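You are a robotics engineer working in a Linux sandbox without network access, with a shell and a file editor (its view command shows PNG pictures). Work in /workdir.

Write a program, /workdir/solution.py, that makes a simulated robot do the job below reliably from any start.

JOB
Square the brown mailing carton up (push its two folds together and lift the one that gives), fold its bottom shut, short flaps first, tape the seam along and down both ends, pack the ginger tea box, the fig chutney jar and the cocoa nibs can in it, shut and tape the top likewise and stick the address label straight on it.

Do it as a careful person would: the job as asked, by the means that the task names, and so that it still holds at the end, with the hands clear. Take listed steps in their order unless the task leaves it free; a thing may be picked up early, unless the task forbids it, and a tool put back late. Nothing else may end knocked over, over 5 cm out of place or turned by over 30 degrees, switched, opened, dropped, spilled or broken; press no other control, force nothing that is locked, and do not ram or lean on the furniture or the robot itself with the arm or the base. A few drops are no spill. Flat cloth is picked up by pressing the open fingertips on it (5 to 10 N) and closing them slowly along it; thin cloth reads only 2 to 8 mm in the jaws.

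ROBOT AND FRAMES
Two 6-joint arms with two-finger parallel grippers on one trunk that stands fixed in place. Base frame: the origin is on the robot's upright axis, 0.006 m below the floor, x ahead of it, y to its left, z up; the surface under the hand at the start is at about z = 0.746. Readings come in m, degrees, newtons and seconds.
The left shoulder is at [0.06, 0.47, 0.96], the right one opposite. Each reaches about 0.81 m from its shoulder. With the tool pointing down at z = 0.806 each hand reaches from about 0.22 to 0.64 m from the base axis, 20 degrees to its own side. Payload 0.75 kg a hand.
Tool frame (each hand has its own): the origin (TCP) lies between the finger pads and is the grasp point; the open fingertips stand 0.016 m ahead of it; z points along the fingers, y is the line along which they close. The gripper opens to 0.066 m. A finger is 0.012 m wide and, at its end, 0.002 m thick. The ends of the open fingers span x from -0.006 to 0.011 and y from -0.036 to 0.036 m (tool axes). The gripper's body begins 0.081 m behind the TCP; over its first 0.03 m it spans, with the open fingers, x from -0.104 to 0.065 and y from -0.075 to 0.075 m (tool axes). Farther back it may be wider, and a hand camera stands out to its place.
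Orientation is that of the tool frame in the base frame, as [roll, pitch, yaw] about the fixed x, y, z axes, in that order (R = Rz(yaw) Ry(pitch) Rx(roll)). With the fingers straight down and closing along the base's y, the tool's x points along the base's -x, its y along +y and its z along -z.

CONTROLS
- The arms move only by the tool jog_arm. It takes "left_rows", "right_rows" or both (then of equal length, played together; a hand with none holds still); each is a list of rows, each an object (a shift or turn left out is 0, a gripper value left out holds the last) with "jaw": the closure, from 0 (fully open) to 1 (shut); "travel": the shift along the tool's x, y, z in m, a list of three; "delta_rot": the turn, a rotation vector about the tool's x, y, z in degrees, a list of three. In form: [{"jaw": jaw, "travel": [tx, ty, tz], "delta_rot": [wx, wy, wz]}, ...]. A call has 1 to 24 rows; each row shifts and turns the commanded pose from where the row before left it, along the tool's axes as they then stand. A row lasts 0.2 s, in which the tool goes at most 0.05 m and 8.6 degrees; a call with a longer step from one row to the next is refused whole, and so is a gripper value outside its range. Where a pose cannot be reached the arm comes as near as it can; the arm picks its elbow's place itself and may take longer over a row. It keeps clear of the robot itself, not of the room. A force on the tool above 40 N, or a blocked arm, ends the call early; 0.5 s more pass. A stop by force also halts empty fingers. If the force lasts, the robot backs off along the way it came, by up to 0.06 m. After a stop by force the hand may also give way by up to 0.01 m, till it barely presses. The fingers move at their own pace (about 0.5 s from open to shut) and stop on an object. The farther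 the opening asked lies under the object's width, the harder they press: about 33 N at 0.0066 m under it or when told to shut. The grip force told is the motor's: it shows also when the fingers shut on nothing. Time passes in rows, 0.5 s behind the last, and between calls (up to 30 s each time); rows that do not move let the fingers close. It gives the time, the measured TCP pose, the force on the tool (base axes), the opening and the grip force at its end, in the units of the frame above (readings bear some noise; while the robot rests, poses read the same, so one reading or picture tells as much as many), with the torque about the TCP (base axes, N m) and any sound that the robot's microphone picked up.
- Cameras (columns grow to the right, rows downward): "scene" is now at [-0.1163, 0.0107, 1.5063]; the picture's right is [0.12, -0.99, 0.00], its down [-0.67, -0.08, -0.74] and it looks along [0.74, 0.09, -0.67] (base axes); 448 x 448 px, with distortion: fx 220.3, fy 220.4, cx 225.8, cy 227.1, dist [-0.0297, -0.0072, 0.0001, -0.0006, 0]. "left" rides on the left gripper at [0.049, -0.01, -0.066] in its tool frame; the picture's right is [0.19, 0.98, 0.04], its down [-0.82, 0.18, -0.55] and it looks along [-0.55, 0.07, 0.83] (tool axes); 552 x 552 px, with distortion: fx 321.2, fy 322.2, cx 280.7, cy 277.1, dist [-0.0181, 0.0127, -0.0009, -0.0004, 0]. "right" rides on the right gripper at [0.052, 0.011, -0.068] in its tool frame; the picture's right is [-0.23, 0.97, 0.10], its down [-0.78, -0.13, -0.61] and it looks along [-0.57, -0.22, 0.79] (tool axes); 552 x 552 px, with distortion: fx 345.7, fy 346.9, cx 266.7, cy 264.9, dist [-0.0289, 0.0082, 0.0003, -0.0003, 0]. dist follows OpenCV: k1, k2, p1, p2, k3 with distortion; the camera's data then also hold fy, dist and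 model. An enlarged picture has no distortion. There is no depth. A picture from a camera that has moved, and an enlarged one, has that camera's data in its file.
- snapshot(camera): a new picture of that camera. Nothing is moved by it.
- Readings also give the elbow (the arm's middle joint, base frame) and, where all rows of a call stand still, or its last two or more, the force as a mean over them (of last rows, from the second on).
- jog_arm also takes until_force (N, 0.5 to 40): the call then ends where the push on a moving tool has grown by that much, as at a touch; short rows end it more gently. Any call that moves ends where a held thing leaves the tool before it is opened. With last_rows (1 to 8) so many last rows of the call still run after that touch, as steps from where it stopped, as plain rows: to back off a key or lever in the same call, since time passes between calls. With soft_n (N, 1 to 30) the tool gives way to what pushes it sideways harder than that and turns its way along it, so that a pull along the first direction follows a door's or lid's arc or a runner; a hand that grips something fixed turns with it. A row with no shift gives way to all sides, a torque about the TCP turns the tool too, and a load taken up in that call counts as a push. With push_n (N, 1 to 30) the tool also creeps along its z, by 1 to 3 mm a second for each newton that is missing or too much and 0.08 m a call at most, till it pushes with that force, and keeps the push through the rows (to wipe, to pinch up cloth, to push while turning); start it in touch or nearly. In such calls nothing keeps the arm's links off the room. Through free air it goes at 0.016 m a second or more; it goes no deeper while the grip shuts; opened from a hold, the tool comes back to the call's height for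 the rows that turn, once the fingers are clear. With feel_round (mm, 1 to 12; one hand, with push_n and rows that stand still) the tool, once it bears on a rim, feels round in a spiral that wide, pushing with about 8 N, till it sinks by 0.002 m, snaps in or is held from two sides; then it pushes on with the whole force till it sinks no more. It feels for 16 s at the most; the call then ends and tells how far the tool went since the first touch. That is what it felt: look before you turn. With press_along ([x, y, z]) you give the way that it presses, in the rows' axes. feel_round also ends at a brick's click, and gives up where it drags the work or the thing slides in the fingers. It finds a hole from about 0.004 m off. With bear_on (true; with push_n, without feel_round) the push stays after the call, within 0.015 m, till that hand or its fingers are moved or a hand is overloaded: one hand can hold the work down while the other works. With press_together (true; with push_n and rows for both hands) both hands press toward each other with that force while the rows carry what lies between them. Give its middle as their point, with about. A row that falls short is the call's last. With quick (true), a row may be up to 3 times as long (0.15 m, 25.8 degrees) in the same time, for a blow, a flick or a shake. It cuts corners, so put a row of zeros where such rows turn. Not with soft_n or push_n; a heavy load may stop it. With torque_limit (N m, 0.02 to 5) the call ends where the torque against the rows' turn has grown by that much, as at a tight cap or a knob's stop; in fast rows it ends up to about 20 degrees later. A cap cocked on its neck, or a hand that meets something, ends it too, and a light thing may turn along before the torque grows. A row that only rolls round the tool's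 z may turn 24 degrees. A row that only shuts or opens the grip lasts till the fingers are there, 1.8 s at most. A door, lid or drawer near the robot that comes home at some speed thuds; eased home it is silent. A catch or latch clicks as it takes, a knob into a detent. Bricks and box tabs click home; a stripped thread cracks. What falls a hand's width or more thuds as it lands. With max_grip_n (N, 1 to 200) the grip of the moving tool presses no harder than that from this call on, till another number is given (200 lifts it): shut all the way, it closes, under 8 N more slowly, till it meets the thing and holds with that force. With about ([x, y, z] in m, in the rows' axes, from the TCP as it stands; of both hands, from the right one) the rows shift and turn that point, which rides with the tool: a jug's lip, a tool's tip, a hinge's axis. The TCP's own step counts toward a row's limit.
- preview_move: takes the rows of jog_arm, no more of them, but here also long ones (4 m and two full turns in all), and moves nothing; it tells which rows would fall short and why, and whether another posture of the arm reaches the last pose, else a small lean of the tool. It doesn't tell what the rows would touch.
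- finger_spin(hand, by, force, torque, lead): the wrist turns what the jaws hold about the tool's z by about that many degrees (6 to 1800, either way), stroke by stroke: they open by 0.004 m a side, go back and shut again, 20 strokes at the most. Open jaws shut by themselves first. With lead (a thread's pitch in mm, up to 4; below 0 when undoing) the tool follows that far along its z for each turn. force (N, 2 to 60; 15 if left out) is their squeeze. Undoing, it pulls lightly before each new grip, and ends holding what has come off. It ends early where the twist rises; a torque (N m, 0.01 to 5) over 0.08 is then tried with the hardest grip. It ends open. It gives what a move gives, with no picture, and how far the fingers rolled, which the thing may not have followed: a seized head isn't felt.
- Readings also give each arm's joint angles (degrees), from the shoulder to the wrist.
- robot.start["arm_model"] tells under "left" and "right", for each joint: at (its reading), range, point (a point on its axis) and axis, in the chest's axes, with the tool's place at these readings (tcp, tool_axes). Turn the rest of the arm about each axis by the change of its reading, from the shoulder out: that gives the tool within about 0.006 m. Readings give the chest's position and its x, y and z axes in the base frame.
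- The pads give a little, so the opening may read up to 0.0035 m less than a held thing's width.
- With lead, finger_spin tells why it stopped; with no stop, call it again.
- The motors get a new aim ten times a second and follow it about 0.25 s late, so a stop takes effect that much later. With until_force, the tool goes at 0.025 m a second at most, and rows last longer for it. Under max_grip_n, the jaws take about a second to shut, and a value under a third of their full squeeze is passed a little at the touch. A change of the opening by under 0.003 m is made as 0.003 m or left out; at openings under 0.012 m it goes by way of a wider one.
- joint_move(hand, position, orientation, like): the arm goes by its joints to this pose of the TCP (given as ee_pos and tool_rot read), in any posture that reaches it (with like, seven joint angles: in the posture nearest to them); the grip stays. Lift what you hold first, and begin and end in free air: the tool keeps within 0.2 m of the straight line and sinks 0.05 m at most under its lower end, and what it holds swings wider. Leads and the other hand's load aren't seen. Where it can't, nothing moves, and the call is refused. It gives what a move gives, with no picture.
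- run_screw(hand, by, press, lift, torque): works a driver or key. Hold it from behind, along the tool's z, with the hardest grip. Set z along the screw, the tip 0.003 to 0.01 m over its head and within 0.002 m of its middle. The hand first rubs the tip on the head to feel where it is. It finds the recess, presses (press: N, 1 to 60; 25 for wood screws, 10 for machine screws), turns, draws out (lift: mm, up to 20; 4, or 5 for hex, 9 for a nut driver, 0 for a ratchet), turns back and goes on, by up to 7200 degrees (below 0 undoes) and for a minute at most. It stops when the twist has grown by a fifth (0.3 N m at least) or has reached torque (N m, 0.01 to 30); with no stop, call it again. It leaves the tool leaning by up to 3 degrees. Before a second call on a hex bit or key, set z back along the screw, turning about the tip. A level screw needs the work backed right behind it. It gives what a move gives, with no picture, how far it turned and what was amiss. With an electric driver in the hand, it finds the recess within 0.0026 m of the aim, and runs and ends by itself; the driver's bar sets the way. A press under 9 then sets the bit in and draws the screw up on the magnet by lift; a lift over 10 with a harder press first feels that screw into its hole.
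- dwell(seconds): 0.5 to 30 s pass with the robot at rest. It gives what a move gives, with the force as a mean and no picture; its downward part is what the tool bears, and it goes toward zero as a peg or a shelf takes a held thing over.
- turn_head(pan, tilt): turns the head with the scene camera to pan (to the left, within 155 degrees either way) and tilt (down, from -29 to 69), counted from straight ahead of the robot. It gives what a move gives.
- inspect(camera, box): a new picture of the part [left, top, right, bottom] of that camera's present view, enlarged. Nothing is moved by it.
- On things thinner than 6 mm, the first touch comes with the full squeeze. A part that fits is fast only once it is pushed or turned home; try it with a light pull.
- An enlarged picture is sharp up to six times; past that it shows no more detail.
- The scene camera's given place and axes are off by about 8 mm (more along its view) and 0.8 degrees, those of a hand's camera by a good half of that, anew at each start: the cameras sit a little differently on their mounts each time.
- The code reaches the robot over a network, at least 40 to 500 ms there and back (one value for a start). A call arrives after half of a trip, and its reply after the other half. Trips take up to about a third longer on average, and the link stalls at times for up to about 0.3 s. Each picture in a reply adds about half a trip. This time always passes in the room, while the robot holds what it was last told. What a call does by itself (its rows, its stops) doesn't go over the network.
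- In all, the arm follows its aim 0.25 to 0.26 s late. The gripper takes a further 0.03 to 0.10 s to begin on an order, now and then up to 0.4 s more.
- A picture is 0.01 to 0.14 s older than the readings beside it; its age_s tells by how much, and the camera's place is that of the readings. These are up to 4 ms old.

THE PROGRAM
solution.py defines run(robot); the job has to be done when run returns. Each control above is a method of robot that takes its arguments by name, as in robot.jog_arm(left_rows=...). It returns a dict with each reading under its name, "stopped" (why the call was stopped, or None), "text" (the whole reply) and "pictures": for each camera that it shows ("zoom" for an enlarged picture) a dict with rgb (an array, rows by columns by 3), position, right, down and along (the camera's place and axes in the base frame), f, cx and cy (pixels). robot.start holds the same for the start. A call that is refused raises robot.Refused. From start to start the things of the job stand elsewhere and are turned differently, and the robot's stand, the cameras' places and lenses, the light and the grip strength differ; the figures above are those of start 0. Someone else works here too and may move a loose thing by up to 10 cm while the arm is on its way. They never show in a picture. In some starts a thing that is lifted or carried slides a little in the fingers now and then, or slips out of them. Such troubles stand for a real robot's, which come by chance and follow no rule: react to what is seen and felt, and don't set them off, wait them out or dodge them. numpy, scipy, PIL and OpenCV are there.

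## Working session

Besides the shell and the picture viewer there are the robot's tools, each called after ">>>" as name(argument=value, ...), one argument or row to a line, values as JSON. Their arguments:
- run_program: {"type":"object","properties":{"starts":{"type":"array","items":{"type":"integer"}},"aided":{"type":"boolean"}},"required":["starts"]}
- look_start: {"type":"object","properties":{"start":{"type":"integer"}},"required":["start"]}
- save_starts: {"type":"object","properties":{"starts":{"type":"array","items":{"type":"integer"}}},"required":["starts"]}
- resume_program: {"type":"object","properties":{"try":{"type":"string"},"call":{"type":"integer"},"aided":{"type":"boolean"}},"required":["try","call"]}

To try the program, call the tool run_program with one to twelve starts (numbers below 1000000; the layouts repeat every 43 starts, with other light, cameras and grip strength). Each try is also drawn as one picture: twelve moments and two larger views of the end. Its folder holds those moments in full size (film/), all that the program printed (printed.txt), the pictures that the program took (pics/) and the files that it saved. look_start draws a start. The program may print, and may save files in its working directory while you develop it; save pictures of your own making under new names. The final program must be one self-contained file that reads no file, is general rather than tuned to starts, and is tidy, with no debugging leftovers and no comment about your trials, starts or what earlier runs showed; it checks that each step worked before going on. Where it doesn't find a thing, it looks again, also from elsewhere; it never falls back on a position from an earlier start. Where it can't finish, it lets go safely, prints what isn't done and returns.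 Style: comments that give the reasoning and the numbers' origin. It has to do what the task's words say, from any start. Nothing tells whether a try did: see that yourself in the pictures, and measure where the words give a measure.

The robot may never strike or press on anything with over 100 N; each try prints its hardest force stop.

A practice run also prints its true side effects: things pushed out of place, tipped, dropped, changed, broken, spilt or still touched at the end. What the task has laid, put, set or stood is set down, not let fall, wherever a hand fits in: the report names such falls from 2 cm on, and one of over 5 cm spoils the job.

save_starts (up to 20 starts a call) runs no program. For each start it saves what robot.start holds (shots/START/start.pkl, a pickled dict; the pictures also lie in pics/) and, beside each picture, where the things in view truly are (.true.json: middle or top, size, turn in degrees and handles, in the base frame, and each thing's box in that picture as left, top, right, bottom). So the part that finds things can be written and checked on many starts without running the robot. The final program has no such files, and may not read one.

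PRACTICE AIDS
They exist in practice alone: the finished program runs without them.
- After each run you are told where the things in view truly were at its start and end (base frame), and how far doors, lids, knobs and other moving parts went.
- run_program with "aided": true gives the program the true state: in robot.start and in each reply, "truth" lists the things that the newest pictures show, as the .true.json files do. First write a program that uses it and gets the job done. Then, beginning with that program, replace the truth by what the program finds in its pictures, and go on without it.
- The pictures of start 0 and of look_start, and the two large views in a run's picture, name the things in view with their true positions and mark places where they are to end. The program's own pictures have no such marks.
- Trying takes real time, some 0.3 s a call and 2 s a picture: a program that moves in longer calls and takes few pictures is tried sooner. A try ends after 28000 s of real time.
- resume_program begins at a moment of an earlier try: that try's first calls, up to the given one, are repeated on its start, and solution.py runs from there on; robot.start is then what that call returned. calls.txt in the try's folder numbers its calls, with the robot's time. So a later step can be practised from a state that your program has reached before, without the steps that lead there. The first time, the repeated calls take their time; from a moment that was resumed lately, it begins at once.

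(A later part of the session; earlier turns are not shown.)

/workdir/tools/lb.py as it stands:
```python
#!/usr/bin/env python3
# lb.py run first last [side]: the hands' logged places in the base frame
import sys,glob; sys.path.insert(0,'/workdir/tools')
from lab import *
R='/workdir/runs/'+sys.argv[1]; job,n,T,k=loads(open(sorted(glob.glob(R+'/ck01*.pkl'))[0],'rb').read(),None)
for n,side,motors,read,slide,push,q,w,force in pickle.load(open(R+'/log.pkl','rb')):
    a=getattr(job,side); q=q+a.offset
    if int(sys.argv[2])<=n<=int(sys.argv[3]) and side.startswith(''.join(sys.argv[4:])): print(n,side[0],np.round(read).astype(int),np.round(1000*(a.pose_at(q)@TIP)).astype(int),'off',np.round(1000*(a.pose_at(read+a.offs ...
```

>>> run_program(
  starts=[171,214,174,221,227,238,240,237,220,223],
  aided=true,
)

```text
start 171: the program ran to its end; ended at 727 s after 400 calls; force stops 0; side effects: none; picture: runs/128_start171/film.png
truly, at the start (base frame, m): brown mailing carton middle [0.329, -0.336, 0.734], turned -115.0 degrees; ginger tea box middle [0.254, 0.011, 0.763], turned -128.0 degrees; brown mailing carton inside top [0.288, -0.317, 0.811], turned -115.0 degrees; fig chutney jar middle [0.321, -0.049, 0.765], turned -81.0 degrees; cocoa nibs can middle [0.343, 0.024, 0.768], turned -85.0 degrees; address label middle [0.451, -0.024, 0.807], turned -105.0 degrees; label feeder middle [0.476, -0.031, 0.77], turned -105.0 degrees; brown mailing carton back top flap middle [0.347, -0.509, 0.743], turned to 0.0 degrees (shut 90.0, open 0.0); brown mailing carton back wall middle [0.266, -0.472, 0.743], turned to 178.0 degrees (shut 90.0, open 0.0); brown mailing carton front top flap middle [0.409, -0.373, 0.734], turned to 0.0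 degrees (shut 90.0, open 0.0); brown mailing carton left top flap middle [0.421, -0.339, 0.74], turned to 0.0 degrees (shut 90.0, open 0.0); brown mailing carton left wall middle [0.343, -0.304, 0.74], turned to 2.0 degrees (shut 90.0, open 0.0); brown mailing carton back bottom flap middle [0.186, -0.435, 0.743], turned to 0.0 degrees (shut 90.0, open 0.0); brown mailing carton front bottom flap middle [0.248, -0.299, 0.734], turned to 0.0 degrees (shut 90.0, open 0.0); brown mailing carton left bottom flap middle [0.266, -0.269, 0.74], turned to 0.0 degrees (shut 90.0, open 0.0); carton leaflet middle [0.644, -0.397, 0.865], turned -93.0 degrees
truly, at the end (base frame, m): brown mailing carton middle [0.309, -0.169, 0.734], turned -85.0 degrees; ginger tea box middle [0.391, 0.179, 0.763], turned 65.0 degrees; brown mailing carton inside top [0.265, -0.173, 0.811], turned -85.0 degrees; fig chutney jar middle [0.415, -0.741, 0.765], turned -28.0 degrees; cocoa nibs can middle [0.381, -0.642, 0.768], turned -143.0 degrees; address label middle [0.474, 0.063, 0.807], turned -105.0 degrees; red tape gun middle [0.271, -0.741, 0.761], turned -64.0 degrees; brown mailing carton right bottom flap middle [0.239, -0.338, 0.79], turned to -0.0 degrees (shut 90.0, open 0.0); brown mailing carton back bottom flap middle [0.23, -0.277, 0.849], turned to 0.0 degrees (shut 90.0, open 0.0)
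truly, parts that move: brown mailing carton back top flap turns from 90 (shut) to 0 (open) degrees: 0 at the start, 0 to 1.7 on the way, 1.6 at the end; brown mailing carton back wall turns from 90 (shut) to 0 (open) degrees: 178 at the start, 55.3 to 178 on the way, 132.4 at the end; brown mailing carton front top flap turns from 90 (shut) to 0 (open) degrees: 0 at the start, 0 to 1.3 on the way, 1.3 at the end; brown mailing carton left top flap turns from 90 (shut) to 0 (open) degrees: 0 at the start, 0 to 0 on the way, 0 at the end; brown mailing carton left wall turns from 90 (shut) to 0 (open) degrees: 2 at the start, 2 to 124.7 on the way, 47.6 at the end; brown mailing carton back bottom flap turns from 90 (shut) to 0 (open) degrees: 0 at the start, 0 to 0 on the way, 0 at the end; brown mailing carton front bottom flap turns from 90 (shut) to 0 (open) degrees: 0 at the start, 0 to 0.1 on the way, 0.1 at the end; brown mailing carton left bottom flap turns from 90 (shut) to 0 (open) degrees: 0 at the start, 0 to 0 on the way, 0 at the end
TROUBLE n=236 stand_up roll expect has_become find: the carton is not to be seen as it should be
Trying again, as the carton is not to be seen as it should be.
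TROUBLE n=277 stand_up roll has_become find: the carton is not to be seen as it should be
Trying again, as the carton is not to be seen as it should be.
TROUBLE n=318 stand_up roll has_become find: the carton is not to be seen as it should be
Trying again, as the carton is not to be seen as it should be.
TROUBLE n=359 stand_up roll has_become find: the carton is not to be seen as it should be
Trying again, as the carton is not to be seen as it should be.
TROUBLE n=400 stand_up roll has_become find: the carton is not to be seen as it should be
Stopped in 2 stand it up the carton is not to be seen as it should be

start 214: the program ran to its end; ended at 1264 s after 537 calls; force stops 0; side effects: none; picture: runs/128_start214/film.png
truly, at the start (base frame, m): brown mailing carton middle [0.329, -0.336, 0.734], turned -115.0 degrees; ginger tea box middle [0.254, 0.011, 0.763], turned -128.0 degrees; brown mailing carton inside top [0.288, -0.317, 0.811], turned -115.0 degrees; fig chutney jar middle [0.321, -0.049, 0.765], turned -81.0 degrees; cocoa nibs can middle [0.343, 0.024, 0.768], turned -85.0 degrees; address label middle [0.451, -0.024, 0.807], turned -105.0 degrees; label feeder middle [0.476, -0.031, 0.77], turned -105.0 degrees; brown mailing carton left wall middle [0.343, -0.304, 0.74], turned to 2.0 degrees (shut 90.0, open 0.0); brown mailing carton left bottom flap middle [0.266, -0.269, 0.74], turned to 0.0 degrees (shut 90.0, open 0.0); brown mailing carton front bottom flap middle [0.248, -0.299, 0.734], turned to 0.0 degrees (shut 90.0, open 0.0); brown mailing carton back wall middle [0.266, -0.472, 0.743], turned to 178.0 degrees (shut 90.0, open 0.0); brown mailing carton back bottom flap middle [0.186, -0.435, 0.743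], turned to 0.0 degrees (shut 90.0, open 0.0); brown mailing carton left top flap middle [0.421, -0.339, 0.74], turned to 0.0 degrees (shut 90.0, open 0.0); brown mailing carton front top flap middle [0.409, -0.373, 0.734], turned to 0.0 degrees (shut 90.0, open 0.0); brown mailing carton back top flap middle [0.347, -0.509, 0.743], turned to 0.0 degrees (shut 90.0, open 0.0); carton leaflet middle [0.644, -0.397, 0.865], turned -93.0 degrees
truly, at the end (base frame, m): ginger tea box middle [0.388, -0.232, 0.77], turned 3.0 degrees; fig chutney jar middle [0.315, -0.2, 0.771], turned -165.0 degrees; cocoa nibs can middle [0.369, -0.163, 0.775], turned 29.0 degrees; address label middle [0.347, -0.216, 0.837], turned -159.0 degrees; red tape gun middle [0.267, -0.744, 0.761], turned -63.0 degrees
truly, parts that move: brown mailing carton left wall turns from 90 (shut) to 0 (open) degrees: 2 at the start, 2 to 131.1 on the way, 89.8 at the end; brown mailing carton left bottom flap turns from 90 (shut) to 0 (open) degrees: 0 at the start, 0 to 92.1 on the way, 89.7 at the end; brown mailing carton front bottom flap turns from 90 (shut) to 0 (open) degrees: 0 at the start, 0 to 90.3 on the way, 90 at the end; brown mailing carton back wall turns from 90 (shut) to 0 (open) degrees: 178 at the start, 48.9 to 178 on the way, 90.2 at the end; brown mailing carton back bottom flap turns from 90 (shut) to 0 (open) degrees: 0 at the start, 0 to 90.3 on the way, 90 at the end; brown mailing carton left top flap turns from 90 (shut) to 0 (open) degrees: 0 at the start, 0 to 90 on the way, 89.9 at the end; brown mailing carton front top flap turns from 90 (shut) to 0 (open) degrees: 0 at the start, -0.1 to 90.3 on the way, 90.2 at the end; brown mailing carton back top flap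 turns from 90 (shut) to 0 (open) degrees: 0 at the start, -1.1 to 90.3 on the way, 90.2 at the end
The end

start 174: the program ran to its end; ended at 1250 s after 498 calls; force stops 0; side effects: none; picture: runs/128_start174/film.png
truly, at the start (base frame, m): brown mailing carton middle [0.313, -0.285, 0.749], turned -88.0 degrees; ginger tea box middle [0.279, 0.022, 0.778], turned 71.0 degrees; brown mailing carton inside top [0.269, -0.286, 0.825], turned -88.0 degrees; fig chutney jar middle [0.354, -0.038, 0.78], turned -92.0 degrees; cocoa nibs can middle [0.392, 0.022, 0.782], turned -105.0 degrees; address label middle [0.505, 0.017, 0.822], turned -119.0 degrees; label feeder middle [0.527, 0.004, 0.784], turned -119.0 degrees; brown mailing carton back wall middle [0.317, -0.435, 0.758], turned to 178.0 degrees (shut 90.0, open 0.0); brown mailing carton back bottom flap middle [0.229, -0.437, 0.758], turned to 0.0 degrees (shut 90.0, open 0.0); brown mailing carton back top flap middle [0.406, -0.433, 0.758], turned to 0.0 degrees (shut 90.0, open 0.0); brown mailing carton left top flap middle [0.397, -0.248, 0.755], turned to 0.0 degrees (shut 90.0, open 0.0); brown mailing carton left wall middle [0.312, -0.25, 0.755], turned to 2.0 degrees (shut 90.0, open 0.0); brown mailing carton front bottom flap middle [0.224, -0.287, 0.749], turned to 0.0 degrees (shut 90.0, open 0.0); brown mailing carton front top flap middle [0.402, -0.283, 0.749], turned to 0.0 degrees (shut 90.0, open 0.0); brown mailing carton left bottom flap middle [0.227, -0.252, 0.755], turned to 0.0 degrees (shut 90.0, open 0.0); red tape gun middle [0.235, -0.655, 0.776], turned -14.0 degrees
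truly, at the end (base frame, m): brown mailing carton middle [0.414, -0.193, 0.799], turned -73.0 degrees; ginger tea box middle [0.36, -0.239, 0.785], turned 3.0 degrees; fig chutney jar middle [0.288, -0.21, 0.786], turned -176.0 degrees; cocoa nibs can middle [0.345, -0.167, 0.789], turned -80.0 degrees; address label middle [0.324, -0.221, 0.852], turned -161.0 degrees; red tape gun middle [0.245, -0.664, 0.776], turned -12.0 degrees
truly, parts that move: brown mailing carton back wall turns from 90 (shut) to 0 (open) degrees: 178 at the start, 49.3 to 178 on the way, 91.4 at the end; brown mailing carton back bottom flap turns from 90 (shut) to 0 (open) degrees: 0 at the start, 0 to 90.3 on the way, 90 at the end; brown mailing carton back top flap turns from 90 (shut) to 0 (open) degrees: 0 at the start, -0.4 to 90.3 on the way, 90.2 at the end; brown mailing carton left top flap turns from 90 (shut) to 0 (open) degrees: 0 at the start, 0 to 98.6 on the way, 89.9 at the end; brown mailing carton left wall turns from 90 (shut) to 0 (open) degrees: 2 at the start, 2 to 130.7 on the way, 88.6 at the end; brown mailing carton front bottom flap turns from 90 (shut) to 0 (open) degrees: 0 at the start, 0 to 90.4 on the way, 90 at the end; brown mailing carton front top flap turns from 90 (shut) to 0 (open) degrees: 0 at the start, 0 to 90.3 on the way, 90.2 at the end; brown mailing carton left bottom flap turns from 90 (shut) to 0 (open) degrees: 0 at the start, 0 to 94.2 on the way, 89.7 at the end
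The end

start 221: the program ran to its end; ended at 1276 s after 506 calls; force stops 0; side effects: none; picture: runs/128_start221/film.png
truly, at the start (base frame, m): brown mailing carton middle [0.374, -0.269, 0.743], turned -117.0 degrees; ginger tea box middle [0.236, -0.011, 0.77], turned -100.0 degrees; brown mailing carton inside top [0.334, -0.249, 0.82], turned -117.0 degrees; fig chutney jar middle [0.334, -0.039, 0.774], turned -111.0 degrees; cocoa nibs can middle [0.415, 0.044, 0.775], turned -113.0 degrees; address label middle [0.495, -0.046, 0.816], turned -88.0 degrees; brown mailing carton back wall middle [0.307, -0.403, 0.752], turned to 178.0 degrees (shut 90.0, open 0.0); brown mailing carton back bottom flap middle [0.227, -0.363, 0.752], turned to 0.0 degrees (shut 90.0, open 0.0); label feeder middle [0.521, -0.045, 0.779], turned -88.0 degrees; brown mailing carton back top flap middle [0.386, -0.443, 0.752], turned to 0.0 degrees (shut 90.0, open 0.0); brown mailing carton front bottom flap middle [0.295, -0.229, 0.743], turned to 0.0 degrees (shut 90.0, open 0.0); brown mailing carton left wall middle [0.39, -0.237, 0.749], turned to 2.0 degrees (shut 90.0, open 0.0); brown mailing carton left bottom flap middle [0.314, -0.199, 0.749], turned to 0.0 degrees (shut 90.0, open 0.0); brown mailing carton front top flap middle [0.453, -0.309, 0.743], turned to 0.0 degrees (shut 90.0, open 0.0); brown mailing carton left top flap middle [0.466, -0.275, 0.749], turned to 0.0 degrees (shut 90.0, open 0.0); carton leaflet middle [0.639, -0.461, 0.874], turned -101.0 degrees
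truly, at the end (base frame, m): brown mailing carton middle [0.379, -0.221, 0.793], turned -81.0 degrees; fig chutney jar middle [0.259, -0.217, 0.78], turned -52.0 degrees; cocoa nibs can middle [0.315, -0.189, 0.782], turned -157.0 degrees; address label middle [0.288, -0.239, 0.846], turned -169.0 degrees; red tape gun middle [0.275, -0.739, 0.77], turned 4.0 degrees
truly, parts that move: brown mailing carton back wall turns from 90 (shut) to 0 (open) degrees: 178 at the start, 45 to 178 on the way, 90.1 at the end; brown mailing carton back bottom flap turns from 90 (shut) to 0 (open) degrees: 0 at the start, 0 to 90.3 on the way, 90 at the end; brown mailing carton back top flap turns from 90 (shut) to 0 (open) degrees: 0 at the start, -4.2 to 90.3 on the way, 90.2 at the end; brown mailing carton front bottom flap turns from 90 (shut) to 0 (open) degrees: 0 at the start, 0 to 90.3 on the way, 90 at the end; brown mailing carton left wall turns from 90 (shut) to 0 (open) degrees: 2 at the start, 2 to 135 on the way, 89.9 at the end; brown mailing carton left bottom flap turns from 90 (shut) to 0 (open) degrees: 0 at the start, 0 to 96.7 on the way, 89.7 at the end; brown mailing carton front top flap turns from 90 (shut) to 0 (open) degrees: 0 at the start, 0 to 90.3 on the way, 90.2 at the end; brown mailing carton left top flap turns from 90 (shut) to 0 (open) degrees: 0 at the start, 0 to 93.4 on the way, 89.9 at the end
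The end

start 227: the program ran to its end; ended at 1113 s after 525 calls; force stops 0; side effects: none; picture: runs/128_start227/film.png
truly, at the start (base frame, m): ginger tea box middle [0.256, -0.047, 0.764], turned -100.0 degrees; brown mailing carton inside top [0.32, -0.299, 0.811], turned -117.0 degrees; fig chutney jar middle [0.384, -0.118, 0.766], turned -82.0 degrees; cocoa nibs can middle [0.393, 0.036, 0.767], turned -140.0 degrees; address label middle [0.536, -0.073, 0.808], turned -88.0 degrees; brown mailing carton back top flap middle [0.37, -0.493, 0.743], turned to 0.0 degrees (shut 90.0, open 0.0); brown mailing carton back wall middle [0.291, -0.453, 0.743], turned to 178.0 degrees (shut 90.0, open 0.0); brown mailing carton back bottom flap middle [0.212, -0.412, 0.743], turned to 0.0 degrees (shut 90.0, open 0.0); brown mailing carton front top flap middle [0.438, -0.36, 0.734], turned to 0.0 degrees (shut 90.0, open 0.0); brown mailing carton left top flap middle [0.451, -0.327, 0.741], turned to 0.0 degrees (shut 90.0, open 0.0); brown mailing carton left wall middle [0.375, -0.288, 0.741], turned to 2.0 degrees (shut 90.0, open 0.0); red tape gun middle [0.335, -0.728, 0.762], turned -10.0 degrees; brown mailing carton front bottom flap middle [0.28, -0.279, 0.734], turned to 0.0 degrees (shut 90.0, open 0.0); brown mailing carton left bottom flap middle [0.3, -0.249, 0.741], turned to 0.0 degrees (shut 90.0, open 0.0); carton leaflet middle [0.669, -0.396, 0.865], turned -106.0 degrees
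truly, at the end (base frame, m): address label middle [0.328, -0.224, 0.837], turned -161.0 degrees; red tape gun middle [0.335, -0.731, 0.762], turned -17.0 degrees
truly, parts that move: brown mailing carton back top flap turns from 90 (shut) to 0 (open) degrees: 0 at the start, -0.8 to 90.3 on the way, 90.2 at the end; brown mailing carton back wall turns from 90 (shut) to 0 (open) degrees: 178 at the start, 45 to 178 on the way, 90.2 at the end; brown mailing carton back bottom flap turns from 90 (shut) to 0 (open) degrees: 0 at the start, 0 to 90.3 on the way, 90 at the end; brown mailing carton front top flap turns from 90 (shut) to 0 (open) degrees: 0 at the start, -0.2 to 90.3 on the way, 90.2 at the end; brown mailing carton left top flap turns from 90 (shut) to 0 (open) degrees: 0 at the start, 0 to 91.7 on the way, 89.9 at the end; brown mailing carton left wall turns from 90 (shut) to 0 (open) degrees: 2 at the start, 2 to 135 on the way, 89.8 at the end; brown mailing carton front bottom flap turns from 90 (shut) to 0 (open) degrees: 0 at the start, 0 to 90.3 on the way, 90 at the end; brown mailing carton left bottom flap turns from 90 (shut) to 0 (open) degrees: 0 at the start, 0 to 93.6 on the way, 89.7 at the end
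The end

start 238: the program ran to its end; ended at 1350 s after 514 calls; force stops 0; side effects: none; picture: runs/128_start238/film.png
truly, at the start (base frame, m): ginger tea box middle [0.301, 0.026, 0.776], turned 81.0 degrees; brown mailing carton inside top [0.42, -0.209, 0.824], turned -129.0 degrees; fig chutney jar middle [0.369, -0.031, 0.778], turned -109.0 degrees; cocoa nibs can middle [0.394, 0.069, 0.782], turned -69.0 degrees; address label middle [0.513, 0.015, 0.821], turned -63.0 degrees; brown mailing carton back bottom flap middle [0.292, -0.298, 0.756], turned to 0.0 degrees (shut 90.0, open 0.0); brown mailing carton back wall middle [0.361, -0.354, 0.756], turned to 178.0 degrees (shut 90.0, open 0.0); brown mailing carton back top flap middle [0.43, -0.41, 0.756], turned to 0.0 degrees (shut 90.0, open 0.0); brown mailing carton front bottom flap middle [0.386, -0.181, 0.747], turned to 0.0 degrees (shut 90.0, open 0.0); brown mailing carton left bottom flap middle [0.411, -0.156, 0.754], turned to 0.0 degrees (shut 90.0, open 0.0); brown mailing carton left wall middle [0.477, -0.21, 0.754], turned to 2.0 degrees (shut 90.0, open 0.0); label feeder middle [0.536, 0.027, 0.783], turned -63.0 degrees; brown mailing carton front top flap middle [0.524, -0.293, 0.747], turned to 0.0 degrees (shut 90.0, open 0.0); brown mailing carton left top flap middle [0.543, -0.263, 0.754], turned to 0.0 degrees (shut 90.0, open 0.0)
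truly, at the end (base frame, m): ginger tea box middle [0.361, -0.247, 0.783], turned -179.0 degrees; fig chutney jar middle [0.292, -0.209, 0.784], turned 165.0 degrees; cocoa nibs can middle [0.343, -0.171, 0.789], turned -47.0 degrees; address label middle [0.319, -0.222, 0.85], turned -165.0 degrees; red tape gun middle [0.442, -0.683, 0.774], turned -25.0 degrees; brown mailing carton right wall middle [0.365, -0.329, 0.798], turned to 88.1 degrees (shut 90.0, open 0.0)
truly, parts that move: brown mailing carton back bottom flap turns from 90 (shut) to 0 (open) degrees: 0 at the start, -0.2 to 90.3 on the way, 90 at the end; brown mailing carton back wall turns from 90 (shut) to 0 (open) degrees: 178 at the start, 50.4 to 178 on the way, 91.9 at the end; brown mailing carton back top flap turns from 90 (shut) to 0 (open) degrees: 0 at the start, -0.4 to 90.3 on the way, 90.2 at the end; brown mailing carton front bottom flap turns from 90 (shut) to 0 (open) degrees: 0 at the start, 0 to 90.4 on the way, 90 at the end; brown mailing carton left bottom flap turns from 90 (shut) to 0 (open) degrees: 0 at the start, 0 to 95.4 on the way, 89.7 at the end; brown mailing carton left wall turns from 90 (shut) to 0 (open) degrees: 2 at the start, 2 to 129.6 on the way, 88.1 at the end; brown mailing carton front top flap turns from 90 (shut) to 0 (open) degrees: 0 at the start, -0.2 to 90.3 on the way, 90.2 at the end; brown mailing carton left top flap turns from 90 (shut) to 0 (open) degrees: 0 at the start, 0 to 90.8 on the way, 89.9 at the end
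The end

start 240: the program ran to its end; ended at 1308 s after 568 calls; force stops 0; side effects: none; picture: runs/128_start240/film.png
truly, at the start (base frame, m): brown mailing carton middle [0.276, -0.325, 0.747], turned -104.0 degrees; ginger tea box middle [0.218, -0.007, 0.777], turned -91.0 degrees; brown mailing carton inside top [0.233, -0.314, 0.823], turned -104.0 degrees; fig chutney jar middle [0.271, -0.036, 0.778], turned -108.0 degrees; cocoa nibs can middle [0.319, 0.062, 0.784], turned -81.0 degrees; address label middle [0.406, -0.034, 0.82], turned -107.0 degrees; label feeder middle [0.431, -0.042, 0.782], turned -107.0 degrees; brown mailing carton back top flap middle [0.325, -0.492, 0.756], turned to 0.0 degrees (shut 90.0, open 0.0); carton leaflet middle [0.526, -0.43, 0.878], turned -115.0 degrees; brown mailing carton back wall middle [0.239, -0.47, 0.756], turned to 178.0 degrees (shut 90.0, open 0.0); brown mailing carton left bottom flap middle [0.203, -0.27, 0.753], turned to 0.0 degrees (shut 90.0, open 0.0); brown mailing carton front top flap middle [0.362, -0.347, 0.747], turned to 0.0 degrees (shut 90.0, open 0.0); brown mailing carton left wall middle [0.285, -0.291, 0.753], turned to 2.0 degrees (shut 90.0, open 0.0); brown mailing carton left top flap middle [0.367, -0.312, 0.753], turned to 0.0 degrees (shut 90.0, open 0.0); brown mailing carton front bottom flap middle [0.19, -0.303, 0.747], turned to 0.0 degrees (shut 90.0, open 0.0); red tape gun middle [0.139, -0.701, 0.774], turned -12.0 degrees
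truly, at the end (base frame, m): brown mailing carton middle [0.399, -0.209, 0.797], turned -77.0 degrees; ginger tea box middle [0.349, -0.256, 0.784], turned 178.0 degrees; brown mailing carton inside top [0.324, -0.226, 0.753], turned -77.0 degrees; fig chutney jar middle [0.278, -0.217, 0.784], turned 43.0 degrees; cocoa nibs can middle [0.33, -0.182, 0.791], turned -33.0 degrees; address label middle [0.306, -0.23, 0.85], turned -167.0 degrees; red tape gun middle [0.139, -0.703, 0.774], turned -14.0 degrees; carton leaflet middle [0.526, -0.43, 0.878], turned -116.0 degrees
truly, parts that move: brown mailing carton back top flap turns from 90 (shut) to 0 (open) degrees: 0 at the start, -0.6 to 90.3 on the way, 90.2 at the end; brown mailing carton back wall turns from 90 (shut) to 0 (open) degrees: 178 at the start, 46.9 to 178 on the way, 91.6 at the end; brown mailing carton left bottom flap turns from 90 (shut) to 0 (open) degrees: 0 at the start, 0 to 91.8 on the way, 89.7 at the end; brown mailing carton front top flap turns from 90 (shut) to 0 (open) degrees: 0 at the start, 0 to 90.3 on the way, 90.2 at the end; brown mailing carton left wall turns from 90 (shut) to 0 (open) degrees: 2 at the start, 2 to 133.1 on the way, 88.4 at the end; brown mailing carton left top flap turns from 90 (shut) to 0 (open) degrees: 0 at the start, 0 to 90 on the way, 89.9 at the end; brown mailing carton front bottom flap turns from 90 (shut) to 0 (open) degrees: 0 at the start, 0 to 90.3 on the way, 90 at the end; brown mailing carton back bottom flap turns from 90 (shut) to 0 (open) degrees: 0 at the start, 0 to 90.3 on the way, 90.2 at the end
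The end

start 237: the program ran to its end; ended at 1314 s after 557 calls; force stops 0; side effects: none; picture: runs/128_start237/film.png
truly, at the start (base frame, m): ginger tea box middle [0.338, 0.0, 0.779], turned -108.0 degrees; brown mailing carton inside top [0.447, -0.323, 0.827], turned -107.0 degrees; fig chutney jar middle [0.468, -0.124, 0.782], turned -79.0 degrees; cocoa nibs can middle [0.479, -0.034, 0.787], turned -83.0 degrees; address label middle [0.596, -0.018, 0.824], turned -117.0 degrees; brown mailing carton back bottom flap middle [0.362, -0.455, 0.76], turned to 0.0 degrees (shut 90.0, open 0.0); brown mailing carton back wall middle [0.447, -0.48, 0.76], turned to 178.0 degrees (shut 90.0, open 0.0); brown mailing carton front bottom flap middle [0.405, -0.311, 0.751], turned to 0.0 degrees (shut 90.0, open 0.0); label feeder middle [0.62, -0.03, 0.786], turned -117.0 degrees; brown mailing carton left bottom flap middle [0.419, -0.278, 0.757], turned to 0.0 degrees (shut 90.0, open 0.0); brown mailing carton back top flap middle [0.532, -0.505, 0.76], turned to 0.0 degrees (shut 90.0, open 0.0); brown mailing carton left wall middle [0.5, -0.303, 0.757], turned to 2.0 degrees (shut 90.0, open 0.0); brown mailing carton front top flap middle [0.575, -0.362, 0.751], turned to 0.0 degrees (shut 90.0, open 0.0); brown mailing carton left top flap middle [0.581, -0.327, 0.757], turned to 0.0 degrees (shut 90.0, open 0.0); red tape gun middle [0.418, -0.723, 0.778], turned 38.0 degrees
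truly, at the end (base frame, m): ginger tea box middle [0.402, -0.227, 0.785], turned -175.0 degrees; fig chutney jar middle [0.327, -0.197, 0.788], turned 168.0 degrees; cocoa nibs can middle [0.379, -0.154, 0.794], turned -125.0 degrees; address label middle [0.36, -0.21, 0.854], turned -160.0 degrees; red tape gun middle [0.419, -0.725, 0.778], turned 39.0 degrees
truly, parts that move: brown mailing carton back bottom flap turns from 90 (shut) to 0 (open) degrees: 0 at the start, 0 to 90.3 on the way, 90 at the end; brown mailing carton back wall turns from 90 (shut) to 0 (open) degrees: 178 at the start, 45.5 to 178 on the way, 90.1 at the end; brown mailing carton front bottom flap turns from 90 (shut) to 0 (open) degrees: 0 at the start, 0 to 90.4 on the way, 90 at the end; brown mailing carton left bottom flap turns from 90 (shut) to 0 (open) degrees: 0 at the start, 0 to 94.6 on the way, 89.7 at the end; brown mailing carton back top flap turns from 90 (shut) to 0 (open) degrees: 0 at the start, 0 to 90.3 on the way, 90.2 at the end; brown mailing carton left wall turns from 90 (shut) to 0 (open) degrees: 2 at the start, 2 to 134.5 on the way, 89.9 at the end; brown mailing carton front top flap turns from 90 (shut) to 0 (open) degrees: 0 at the start, -0.1 to 90.3 on the way, 90.2 at the end; brown mailing carton left top flap turns from 90 (shut) to 0 (open) degrees: 0 at the start, 0 to 90 on the way, 89.9 at the end
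TROUBLE n=82 square_up make_room clear bring carry pick trace _logged_play play: a move was stopped: stopped in row 7 (right hand): the held thing left the tool; the commanded pose is now the measured one
Trying again, as a move was stopped: stopped in row 7 (right hand): the held thing left the tool; the commanded pose is now the measured one.
The end

start 220: the program ran to its end; ended at 1360 s after 608 calls; force stops 0; side effects: none; picture: runs/128_start220/film.png
truly, at the start (base frame, m): ginger tea box middle [0.266, -0.007, 0.77], turned -122.0 degrees; brown mailing carton inside top [0.324, -0.341, 0.817], turned -85.0 degrees; fig chutney jar middle [0.413, -0.09, 0.772], turned -102.0 degrees; cocoa nibs can middle [0.365, 0.008, 0.776], turned -103.0 degrees; address label middle [0.52, -0.029, 0.814], turned -84.0 degrees; brown mailing carton back bottom flap middle [0.293, -0.494, 0.75], turned to 0.0 degrees (shut 90.0, open 0.0); brown mailing carton back wall middle [0.382, -0.486, 0.75], turned to 178.0 degrees (shut 90.0, open 0.0); brown mailing carton front bottom flap middle [0.28, -0.345, 0.74], turned to 0.0 degrees (shut 90.0, open 0.0); brown mailing carton left bottom flap middle [0.281, -0.309, 0.747], turned to 0.0 degrees (shut 90.0, open 0.0); brown mailing carton left wall middle [0.365, -0.302, 0.747], turned to 2.0 degrees (shut 90.0, open 0.0); brown mailing carton back top flap middle [0.47, -0.478, 0.75], turned to 0.0 degrees (shut 90.0, open 0.0); brown mailing carton front top flap middle [0.457, -0.329, 0.74], turned to 0.0 degrees (shut 90.0, open 0.0); brown mailing carton left top flap middle [0.45, -0.294, 0.747], turned to 0.0 degrees (shut 90.0, open 0.0); carton leaflet middle [0.675, -0.358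, 0.871], turned -95.0 degrees
truly, at the end (base frame, m): address label middle [0.342, -0.212, 0.844], turned -159.0 degrees; red tape gun middle [0.334, -0.757, 0.768], turned -66.0 degrees
truly, parts that move: brown mailing carton back bottom flap turns from 90 (shut) to 0 (open) degrees: 0 at the start, 0 to 90.3 on the way, 90 at the end; brown mailing carton back wall turns from 90 (shut) to 0 (open) degrees: 178 at the start, 49.4 to 178 on the way, 90.1 at the end; brown mailing carton front bottom flap turns from 90 (shut) to 0 (open) degrees: 0 at the start, 0 to 90.3 on the way, 90 at the end; brown mailing carton left bottom flap turns from 90 (shut) to 0 (open) degrees: 0 at the start, 0 to 96.7 on the way, 89.7 at the end; brown mailing carton left wall turns from 90 (shut) to 0 (open) degrees: 2 at the start, 2 to 130.6 on the way, 89.9 at the end; brown mailing carton back top flap turns from 90 (shut) to 0 (open) degrees: 0 at the start, -0.1 to 90.3 on the way, 90.2 at the end; brown mailing carton front top flap turns from 90 (shut) to 0 (open) degrees: 0 at the start, -0.3 to 90.3 on the way, 90.2 at the end; brown mailing carton left top flap turns from 90 (shut) to 0 (open) degrees: 0 at the start, 0 to 93.3 on the way, 89.9 at the end
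TROUBLE n=287 tape lay_strip enter: the right hand has no room or no reach for its way
Trying again, as the right hand has no room or no reach for its way.
The end

start 223: the program ran to its end; ended at 1155 s after 524 calls; force stops 0; side effects: none; picture: runs/128_start223/film.png
truly, at the start (base frame, m): brown mailing carton middle [0.426, -0.286, 0.742], turned -87.0 degrees; ginger tea box middle [0.343, 0.043, 0.77], turned -103.0 degrees; brown mailing carton inside top [0.381, -0.288, 0.819], turned -87.0 degrees; fig chutney jar middle [0.429, -0.023, 0.773], turned -105.0 degrees; cocoa nibs can middle [0.422, 0.106, 0.778], turned -110.0 degrees; address label middle [0.543, -0.006, 0.816], turned -99.0 degrees; brown mailing carton left bottom flap middle [0.339, -0.255, 0.749], turned to 0.0 degrees (shut 90.0, open 0.0); brown mailing carton front bottom flap middle [0.337, -0.29, 0.742], turned to 0.0 degrees (shut 90.0, open 0.0); brown mailing carton back bottom flap middle [0.345, -0.44, 0.751], turned to 0.0 degrees (shut 90.0, open 0.0); brown mailing carton left wall middle [0.424, -0.25, 0.749], turned to 2.0 degrees (shut 90.0, open 0.0); brown mailing carton back wall middle [0.433, -0.435, 0.751], turned to 178.0 degrees (shut 90.0, open 0.0); brown mailing carton left top flap middle [0.509, -0.246, 0.749], turned to 0.0 degrees (shut 90.0, open 0.0); brown mailing carton front top flap middle [0.515, -0.281, 0.742], turned to 0.0 degrees (shut 90.0, open 0.0); label feeder middle [0.569, -0.01, 0.778], turned -99.0 degrees; brown mailing carton back top flap middle [0.522, -0.431, 0.751], turned to 0.0 degrees (shut 90.0, open 0.0); red tape gun middle [0.406, -0.642, 0.769], turned 1.0 degrees
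truly, at the end (base frame, m): brown mailing carton middle [0.422, -0.195, 0.793], turned -75.0 degrees; ginger tea box middle [0.375, -0.24, 0.776], turned -178.0 degrees; brown mailing carton inside top [0.348, -0.214, 0.748], turned -75.0 degrees; fig chutney jar middle [0.301, -0.203, 0.779], turned 84.0 degrees; cocoa nibs can middle [0.353, -0.168, 0.785], turned -119.0 degrees; address label middle [0.33, -0.219, 0.845], turned -164.0 degrees; red tape gun middle [0.413, -0.642, 0.769], turned 1.0 degrees
truly, parts that move: brown mailing carton left bottom flap turns from 90 (shut) to 0 (open) degrees: 0 at the start, 0 to 95.9 on the way, 89.7 at the end; brown mailing carton front bottom flap turns from 90 (shut) to 0 (open) degrees: 0 at the start, 0 to 90.5 on the way, 90 at the end; brown mailing carton back bottom flap turns from 90 (shut) to 0 (open) degrees: 0 at the start, 0 to 90.3 on the way, 90 at the end; brown mailing carton left wall turns from 90 (shut) to 0 (open) degrees: 2 at the start, 2 to 129.7 on the way, 88.7 at the end; brown mailing carton back wall turns from 90 (shut) to 0 (open) degrees: 178 at the start, 50.3 to 178 on the way, 91.3 at the end; brown mailing carton left top flap turns from 90 (shut) to 0 (open) degrees: 0 at the start, 0 to 90.2 on the way, 89.9 at the end; brown mailing carton front top flap turns from 90 (shut) to 0 (open) degrees: 0 at the start, 0 to 90.3 on the way, 90.2 at the end; brown mailing carton back top flap turns from 90 (shut) to 0 (open) degrees: 0 at the start, -1.5 to 90.3 on the way, 90.2 at the end
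The end
```

```bash
cd /workdir && cat /tmp/synout.txt; grep -v "look tea\|look jar\|look can" runs/128_start171/log.txt | cut -c1-170 | sed -n 28,82p; tools/lb.py 128_start171 176 202 | cut -c1-130
```

```text
  146 look feeder q0.80 (0.503 0.058 -105) moved [2 5]  err [4 2] -0 
  spot (0.330 -0.230 -90) 0.013 [] 1s
  149 look flat_carton q0.83 (0.330 -0.335 -115) moved [0 0] 
        true tilt 0 yaw -115.0 mid [ 0.298 -0.404  0.738] bbf=0 btf=0 bw=178 fbf=0 ftf=0 lbf=0 ltf=0 lw=2
  156 look flat_carton q0.85 (0.316 -0.258 -114) moved [ 3 -1] 
        true tilt 0 yaw -114.0 mid [ 0.284 -0.328  0.738] btf=0 bw=178
  spot (0.326 -0.228 -90) 0.013 [] 0s
  156 enter left 0.008 #7 [-65.  48.  76. -93.  13. 102.] ['make_room', 'drag']
  160 look flat_carton q0.81 (0.315 -0.258 -114) moved [0 0] 
        true tilt 0 yaw -114.0 mid [ 0.284 -0.328  0.738] bbf=0 btf=0 bw=178 fbf=0 ftf=0 lbf=0 ltf=0 lw=2
  168 look flat_carton q0.82 (0.334 -0.237 -94) moved [ 9 -9] 
        true tilt 0 yaw -94.0 mid [ 0.327 -0.313  0.738] bbf=0 btf=0 bw=178 fbf=0 ftf=0 lbf=0 ltf=0 lw=2
  spot (0.334 -0.237 -94) 0.005 [] 0s
  168 enter left 0.005 #0 [-60.  56.  49. -17.  56.  41.] ['make_room', 'enter_carton']
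  172 look flat_carton q0.86 (0.334 -0.236 -94) moved [0 1] 
        true tilt 0 yaw -94.0 mid [ 0.327 -0.313  0.738] bbf=0 btf=0 bw=178 fbf=0 ftf=0 lbf=0 ltf=0 lw=2
  186 look lying_carton q0.66 (0.334 -0.268 -95) moved [  0 -18] skew=96.8
        true tilt 0 yaw -94.0 mid [ 0.338 -0.235  0.808] bbf=0 btf=0 bw=106 fbf=0 ftf=0 lbf=0 ltf=0 lw=74 rbf=-0 rtf=-0 rw=74
  187 look lying_carton q0.74 (0.342 -0.210 -94) moved [ 8 40] skew=73.7
        true tilt 0 yaw -94.0 mid [ 0.338 -0.235  0.808] bbf=0 btf=0 bw=106 ftf=0 lbf=0 ltf=0 lw=74 rbf=-0 rtf=-0 rw=74
  188 look lying_carton q0.78 (0.346 -0.211 -94) moved [ 4 -1] skew=74.2
        true tilt 0 yaw -94.0 mid [ 0.338 -0.235  0.808] bbf=0 btf=0 bw=106 ftf=0 lbf=0 ltf=0 lw=74 rbf=-0 rtf=-0 rw=74
  189 look flat_carton q0.67 (0.331 -0.257 -94) moved [ -3 -20] skew=91.8
        true tilt 0 yaw -94.0 mid [ 0.338 -0.235  0.808] bbf=0 btf=0 bw=106 lbf=0 ltf=0 lw=74 rbf=-0 rtf=-0 rw=74
  190 look lying_carton q0.67 (0.334 -0.268 -95) moved [  1 -18] skew=96.8
        true tilt 0 yaw -94.0 mid [ 0.338 -0.235  0.808] bbf=0 btf=0 bw=106 lbf=0 ltf=0 lw=74 rbf=-0 rtf=-0 rw=74
== 2 stand it up n=190 t=444
   TXT 195 right hand out of reach, approached as far as the arm can: row 17 (row 17: the arm can't take that pose from this posture; short by 0.014 m and 3.0 degrees)
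  199 look lying_carton q0.67 (0.333 -0.271 -94) moved [-1 -3] skew=97.5
        true tilt 0 yaw -94.0 mid [ 0.338 -0.235  0.808] bbf=0 btf=0 bw=106 fbf=0 ftf=0 lbf=0 ltf=0 lw=74 rbf=-0 rtf=-0 rw=74
  205 look standing_carton q0.20 (0.382 -0.195 -66) moved [17 13] skew=102 left=-8.36 right=9.96 near=14.1 far=2.25
        true tilt 0 yaw -85.0 mid [ 0.314 -0.22   0.792] bbf=0 btf=2 bw=132 ftf=1 lbf=0 ltf=0 lw=48 rbf=-0 rtf=-1 rw=48
  206 look standing_carton q0.44 (0.483 -0.272 -94) moved [118 -65] skew=85.3 left=-5.25 right=5 near=15 far=15
        true tilt 0 yaw -85.0 mid [ 0.314 -0.22   0.792] bbf=0 btf=2 bw=132 ftf=1 lbf=0 ltf=0 lw=48 rbf=-0
  207 look standing_carton q0.48 (0.480 -0.272 -93) moved [-3  1] skew=84 left=-4.79 right=9.42 near=14.9 far=13.7
        true tilt 0 yaw -85.0 mid [ 0.314 -0.22   0.792] bbf=0 btf=2 bw=132 ftf=1 lbf=0 ltf=0 lw=48 rbf=-0
  208 look lying_carton q0.43 (0.314 -0.286 -87) moved [-20 -18] skew=100
        true tilt 0 yaw -85.0 mid [ 0.314 -0.22   0.792] bbf=0 btf=2 bw=132 ftf=1 lbf=0 ltf=0 lw=48 rbf=-0
  209 look lying_carton q0.64 (0.303 -0.297 -87) moved [-31 -29] skew=104
        true tilt 0 yaw -85.0 mid [ 0.314 -0.22   0.792] bbf=0 btf=2 bw=132 ftf=1 lbf=0 ltf=0 lw=48 rbf=-0
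  210 look lying_carton q0.62 (0.305 -0.296 -85) moved [2 1] skew=105
        true tilt 0 yaw -85.0 mid [ 0.314 -0.22   0.792] bbf=0 btf=2 bw=132 ftf=1 lbf=0 ltf=0 lw=48 rbf=-0
  211 look lying_carton q0.43 (0.313 -0.286 -87) moved [-22 -18] skew=100
        true tilt 0 yaw -85.0 mid [ 0.314 -0.22   0.792] bbf=0 btf=2 bw=132 ftf=1 lbf=0 ltf=0 lw=48 rbf=-0
  212 look lying_carton q0.64 (0.303 -0.297 -87) moved [-31 -28] skew=104
        true tilt 0 yaw -85.0 mid [ 0.314 -0.22   0.792] bbf=0 btf=2 bw=132 ftf=1 lbf=0 ltf=0 lw=48 rbf=-0
  213 look lying_carton q0.62 (0.305 -0.296 -85) moved [1 1] skew=104
        true tilt 0 yaw -85.0 mid [ 0.314 -0.22   0.792] bbf=0 btf=2 bw=132 ftf=1 lbf=0 ltf=0 lw=48 rbf=-0
  216 look lying_carton q0.42 (0.313 -0.286 -87) moved [-22 -18] skew=100
        true tilt 0 yaw -85.0 mid [ 0.314 -0.22   0.792] bbf=0 rbf=-0
  217 look lying_carton q0.63 (0.302 -0.296 -87) moved [-32 -28] skew=103
        true tilt 0 yaw -85.0 mid [ 0.314 -0.22   0.792] bbf=0 rbf=-0
  218 look lying_carton q0.61 (0.304 -0.296 -87) moved [2 0] skew=104
        true tilt 0 yaw -85.0 mid [ 0.314 -0.22   0.792] bbf=0 rbf=-0
  222 look lying_carton q0.54 (0.374 -0.293 -87) moved [1 0] skew=104
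178 l [-60  63  50 -12  48  50] [ 343 -113  734] off [ 1  4 -2] P [ 0  0 -2] F [-10  19   9]
178 r [ -33   27  133 -137  -45   21] [ 314 -510  735] off [-1 -2  1] P [ 0  0 -2] F [-8  3  7]
179 l [-61  65  46 -12  48  48] [ 343 -119  734] off [-8 -6 -1] P [ -1 -12 -14] F [ 14 -18   1]
179 r [ -30   27  135 -134  -46   20] [ 315 -500  734] off [-8 12  3] P [ 1 12 -6] F [ 7 -5 -7]
181 l [-55  59  73 -79  30 116] [ 343 -121  736] off [ 2  3 -1] P [ 0 -1 -3] F [2 1 7]
181 r [  16   -5  131 -153  -49   90] [ 328 -318  880] off [ 0 -1  5] P [ 0 -1 -4] F [-9 -5 12]
182 l [-50  32  91 -63  36 102] [347 -53 891] off [-3  1 -2] P [0 0 0] F [  9 -12  -5]
183 r [  26    4  129 -150  -39   94] [ 332 -263  840] off [0 1 4] P [0 0 0] F [2 1 7]
185 r [  -8  -14  128 -157  -69   73] [ 320 -432  943] off [-1  0  0] P [0 0 0] F [ 1  1 -8]
194 l [-54  41  94  50 -50  47] [ 352 -112  922] off [-1  2 -1] P [0 0 0] F [ 2 -2  4]
196 r [-17  -3 130 -89  -1  12] [ 495 -592  947] off [ 0 -1 -1] P [0 0 0] F [ 0 -1  0]
198 r [ -29   20  131   60   95 -129] [ 320 -400  919] off [ 0 -1 -1] P [0 0 0] F [ 4 -1  4]
200 l [-54  55  88  45 -56  53] [ 351 -122  832] off [-1  2 -1] P [0 0 0] F [-6  9  7]
200 r [ -27   38  129   62   87 -142] [ 321 -390  829] off [ 0  0 -1] P [0 0 0] F [-7  3  6]
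201 l [-57  57  82  44 -53  52] [ 350 -142  832] off [-12  -5   4] P [-1 -8  0] F [-8 16  8]
201 r [ -23   37  130   66   86 -143] [ 323 -370  829] off [-2  3  0] P [1 8 0] F [  7  -7 -10]
202 l [-55  37 100  41 -44 -38] [356 -90 906] off [-3 -4 10] P [ 2 -8  2] F [  7 -11  -6]
202 r [  -5   38   98   65  102 -115] [ 419 -312  907] off [-6  7  1] P [-2  8  2] F [-13   1   4]
```

View /workdir/runs/128_start171/film.png

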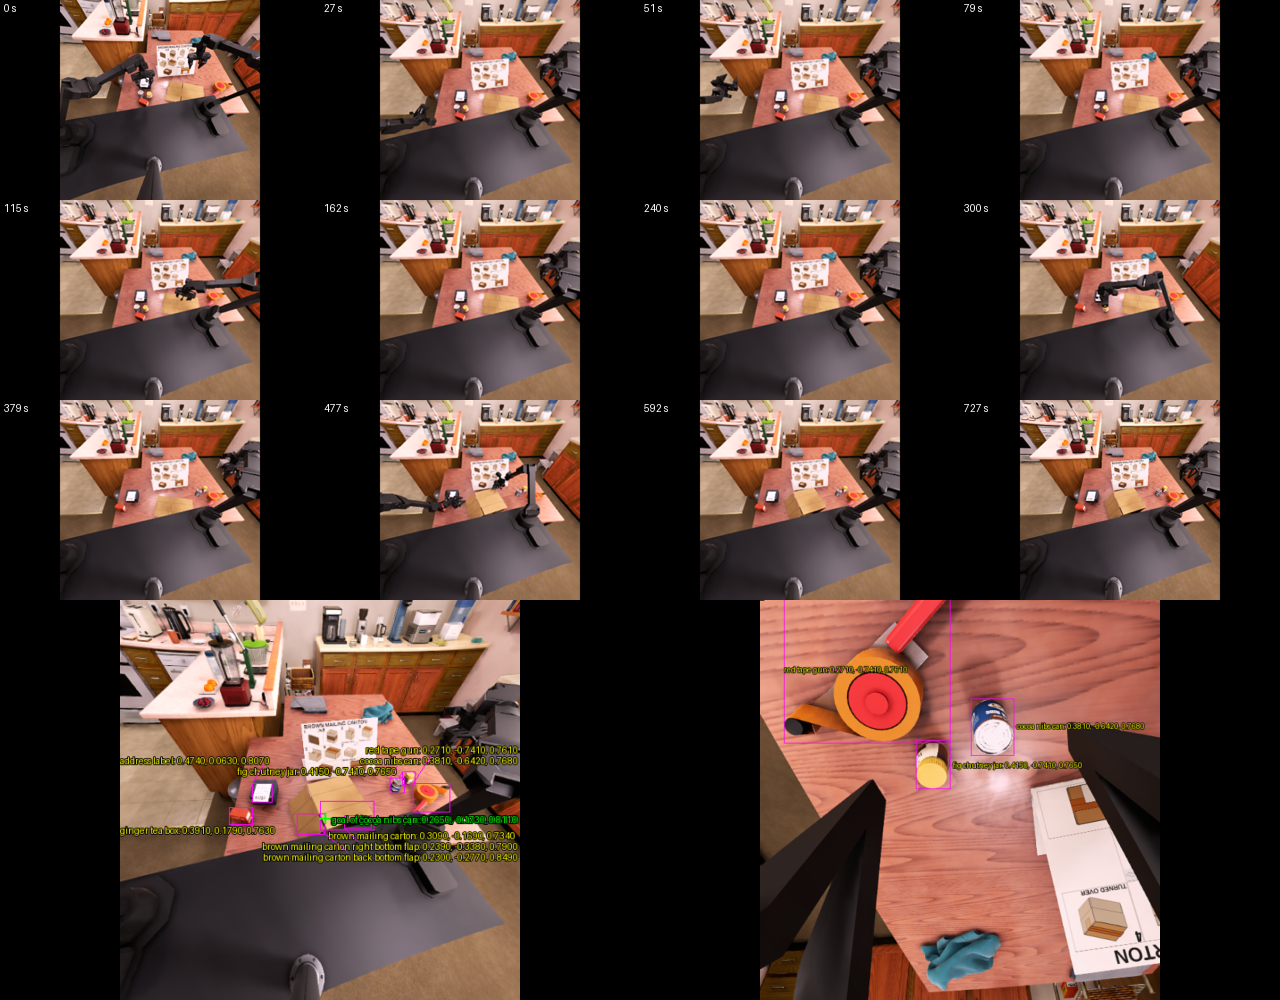

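```bash
cd /workdir && sed -n 12,62p src/4_things.py; grep -h -A1 "look lying_carton" runs/12[1-8]*/log.txt | grep -o "lw=[0-9]*" | sort | uniq -c | sort -k2 | tr '\n' ' '; cat /tmp/s1.txt /tmp/s2.txt | wc -l;  cat /tmp/s1.txt /tmp/s2.txt | grep -v " 0  ok"
```

```text
# The tape gun, lying on its side: x from the handle to the nose, z up from the tape's middle.
GUN_HALF = .029
ROLL, ROLL_RADIUS = vec(.04, .0095, 0), .053
ROLLER, ROLLER_RADIUS = vec(.1415, -.0505, 0), .012
HANDLE = vec(-.042, -.017, -.006)       # where it is gripped, close behind the roll
IN_JAWS = Pose(HANDLE, turn('x', -90))  # z from jaw to jaw: it can only slide in x, y and yaw
# The label lies on the feeder's top and juts out at its -y side.
FEEDER_TOP, LABEL_WIDTH, LABEL_LENGTH, LABEL_EDGE = .075, .076, .114, -.083
TABLE_HALF = .6


def face(*corners, colour=None):
    return colour, [*corners, corners[0]]


def line(*corners, colour=None):
    return colour, corners


def rectangle(x0, x1, y0, y1, z):
    return [(x0, y0, z), (x1, y0, z), (x1, y1, z), (x0, y1, z)]


def circle(x, y, z, radius, angles=range(0, 360, 20)):
    return [(x + radius * cos(angle), y + radius * sin(angle), z) for angle in angles]


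def walls(x0, x1, y0, y1, z0, z1):
    low, high = rectangle(x0, x1, y0, y1, z0), rectangle(x0, x1, y0, y1, z1)
    return [face(low[k - 1], low[k], high[k], high[k - 1]) for k in range(4)]


def cuboid(x0, x1, y0, y1, z0, z1, colour=None):
    return [face(*rectangle(x0, x1, y0, y1, z1), colour=colour), *walls(x0, x1, y0, y1, z0, z1)]


def flat_carton(skew=FLAT):
    """The upper layer: a short wall at the angle `skew` and a long one, with slots between their flaps."""
    crease, top, short = WIDTH * cos(skew) - END, .0078 + WIDTH * sin(skew), TUBE - CARD
    fold = crease + LENGTH
    return [line(*[(x, y * side, z) for x, y, z in corners]) for side in (1, -1) for corners in (
        [(-END, 0, .007), (-END, WALL / 2, .007), (CARD - END, WALL / 2, .008), (CARD - END, short, .008),
         (crease - CARD, short, top), (crease - CARD, WALL / 2, top)],
        [(crease + CARD, WALL / 2, top), (crease + CARD, TUBE, top), (fold - CARD, TUBE, top),
         (fold - CARD, WALL / 2, top), (fold, WALL / 2, top), (fold, 0, top)])]


def lying_carton(skew, near):
    """On a long wall, with the short walls raised to the angle `skew`; its near end is at y = near."""
    shift, top = WIDTH * cos(skew), WIDTH * sin(skew) + CARD
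    left, right = shift - END, shift + END
     16 lw=48       5 lw=74       8 lw=80       4 lw=81       6 lw=82      10 lw=83       2 lw=85       6 lw=86      29 lw=88      10 lw=89      27 lw=90 112
362 24 -0.38 0.18 -12 40s 5 n=68 square_up make_room clear take_gun hover enter: the right hand has no room or no reach for its wa Stopped in 1 square the carton up the right hand has no room or no reach for its way
366 1 -0.37 0.14 0 956s 5 n=195 square_up make_room clear bring draw_out: the ginger tea box does not come away from the robot Stopped in 1 square the carton up the ginger tea box does not come away from the robot
372 19 -0.42 0.17 -14 990s 4 n=68 square_up make_room clear take_gun hover enter: the right hand has no room or no reach for its wa ok
378 21 -0.44 0.16 -15 289s 5 n=137 tape take_gun hover enter: the right hand has no room or no reach for its way Stopped in 4 tape the bottom the right hand has no room or no reach for its way
400 26 -0.53 0.33 -4 872s 5 n=351 label take_label enter: the left hand has no room or no reach for its way Stopped in 12 stick the label on the left arm cannot reach along its way
```

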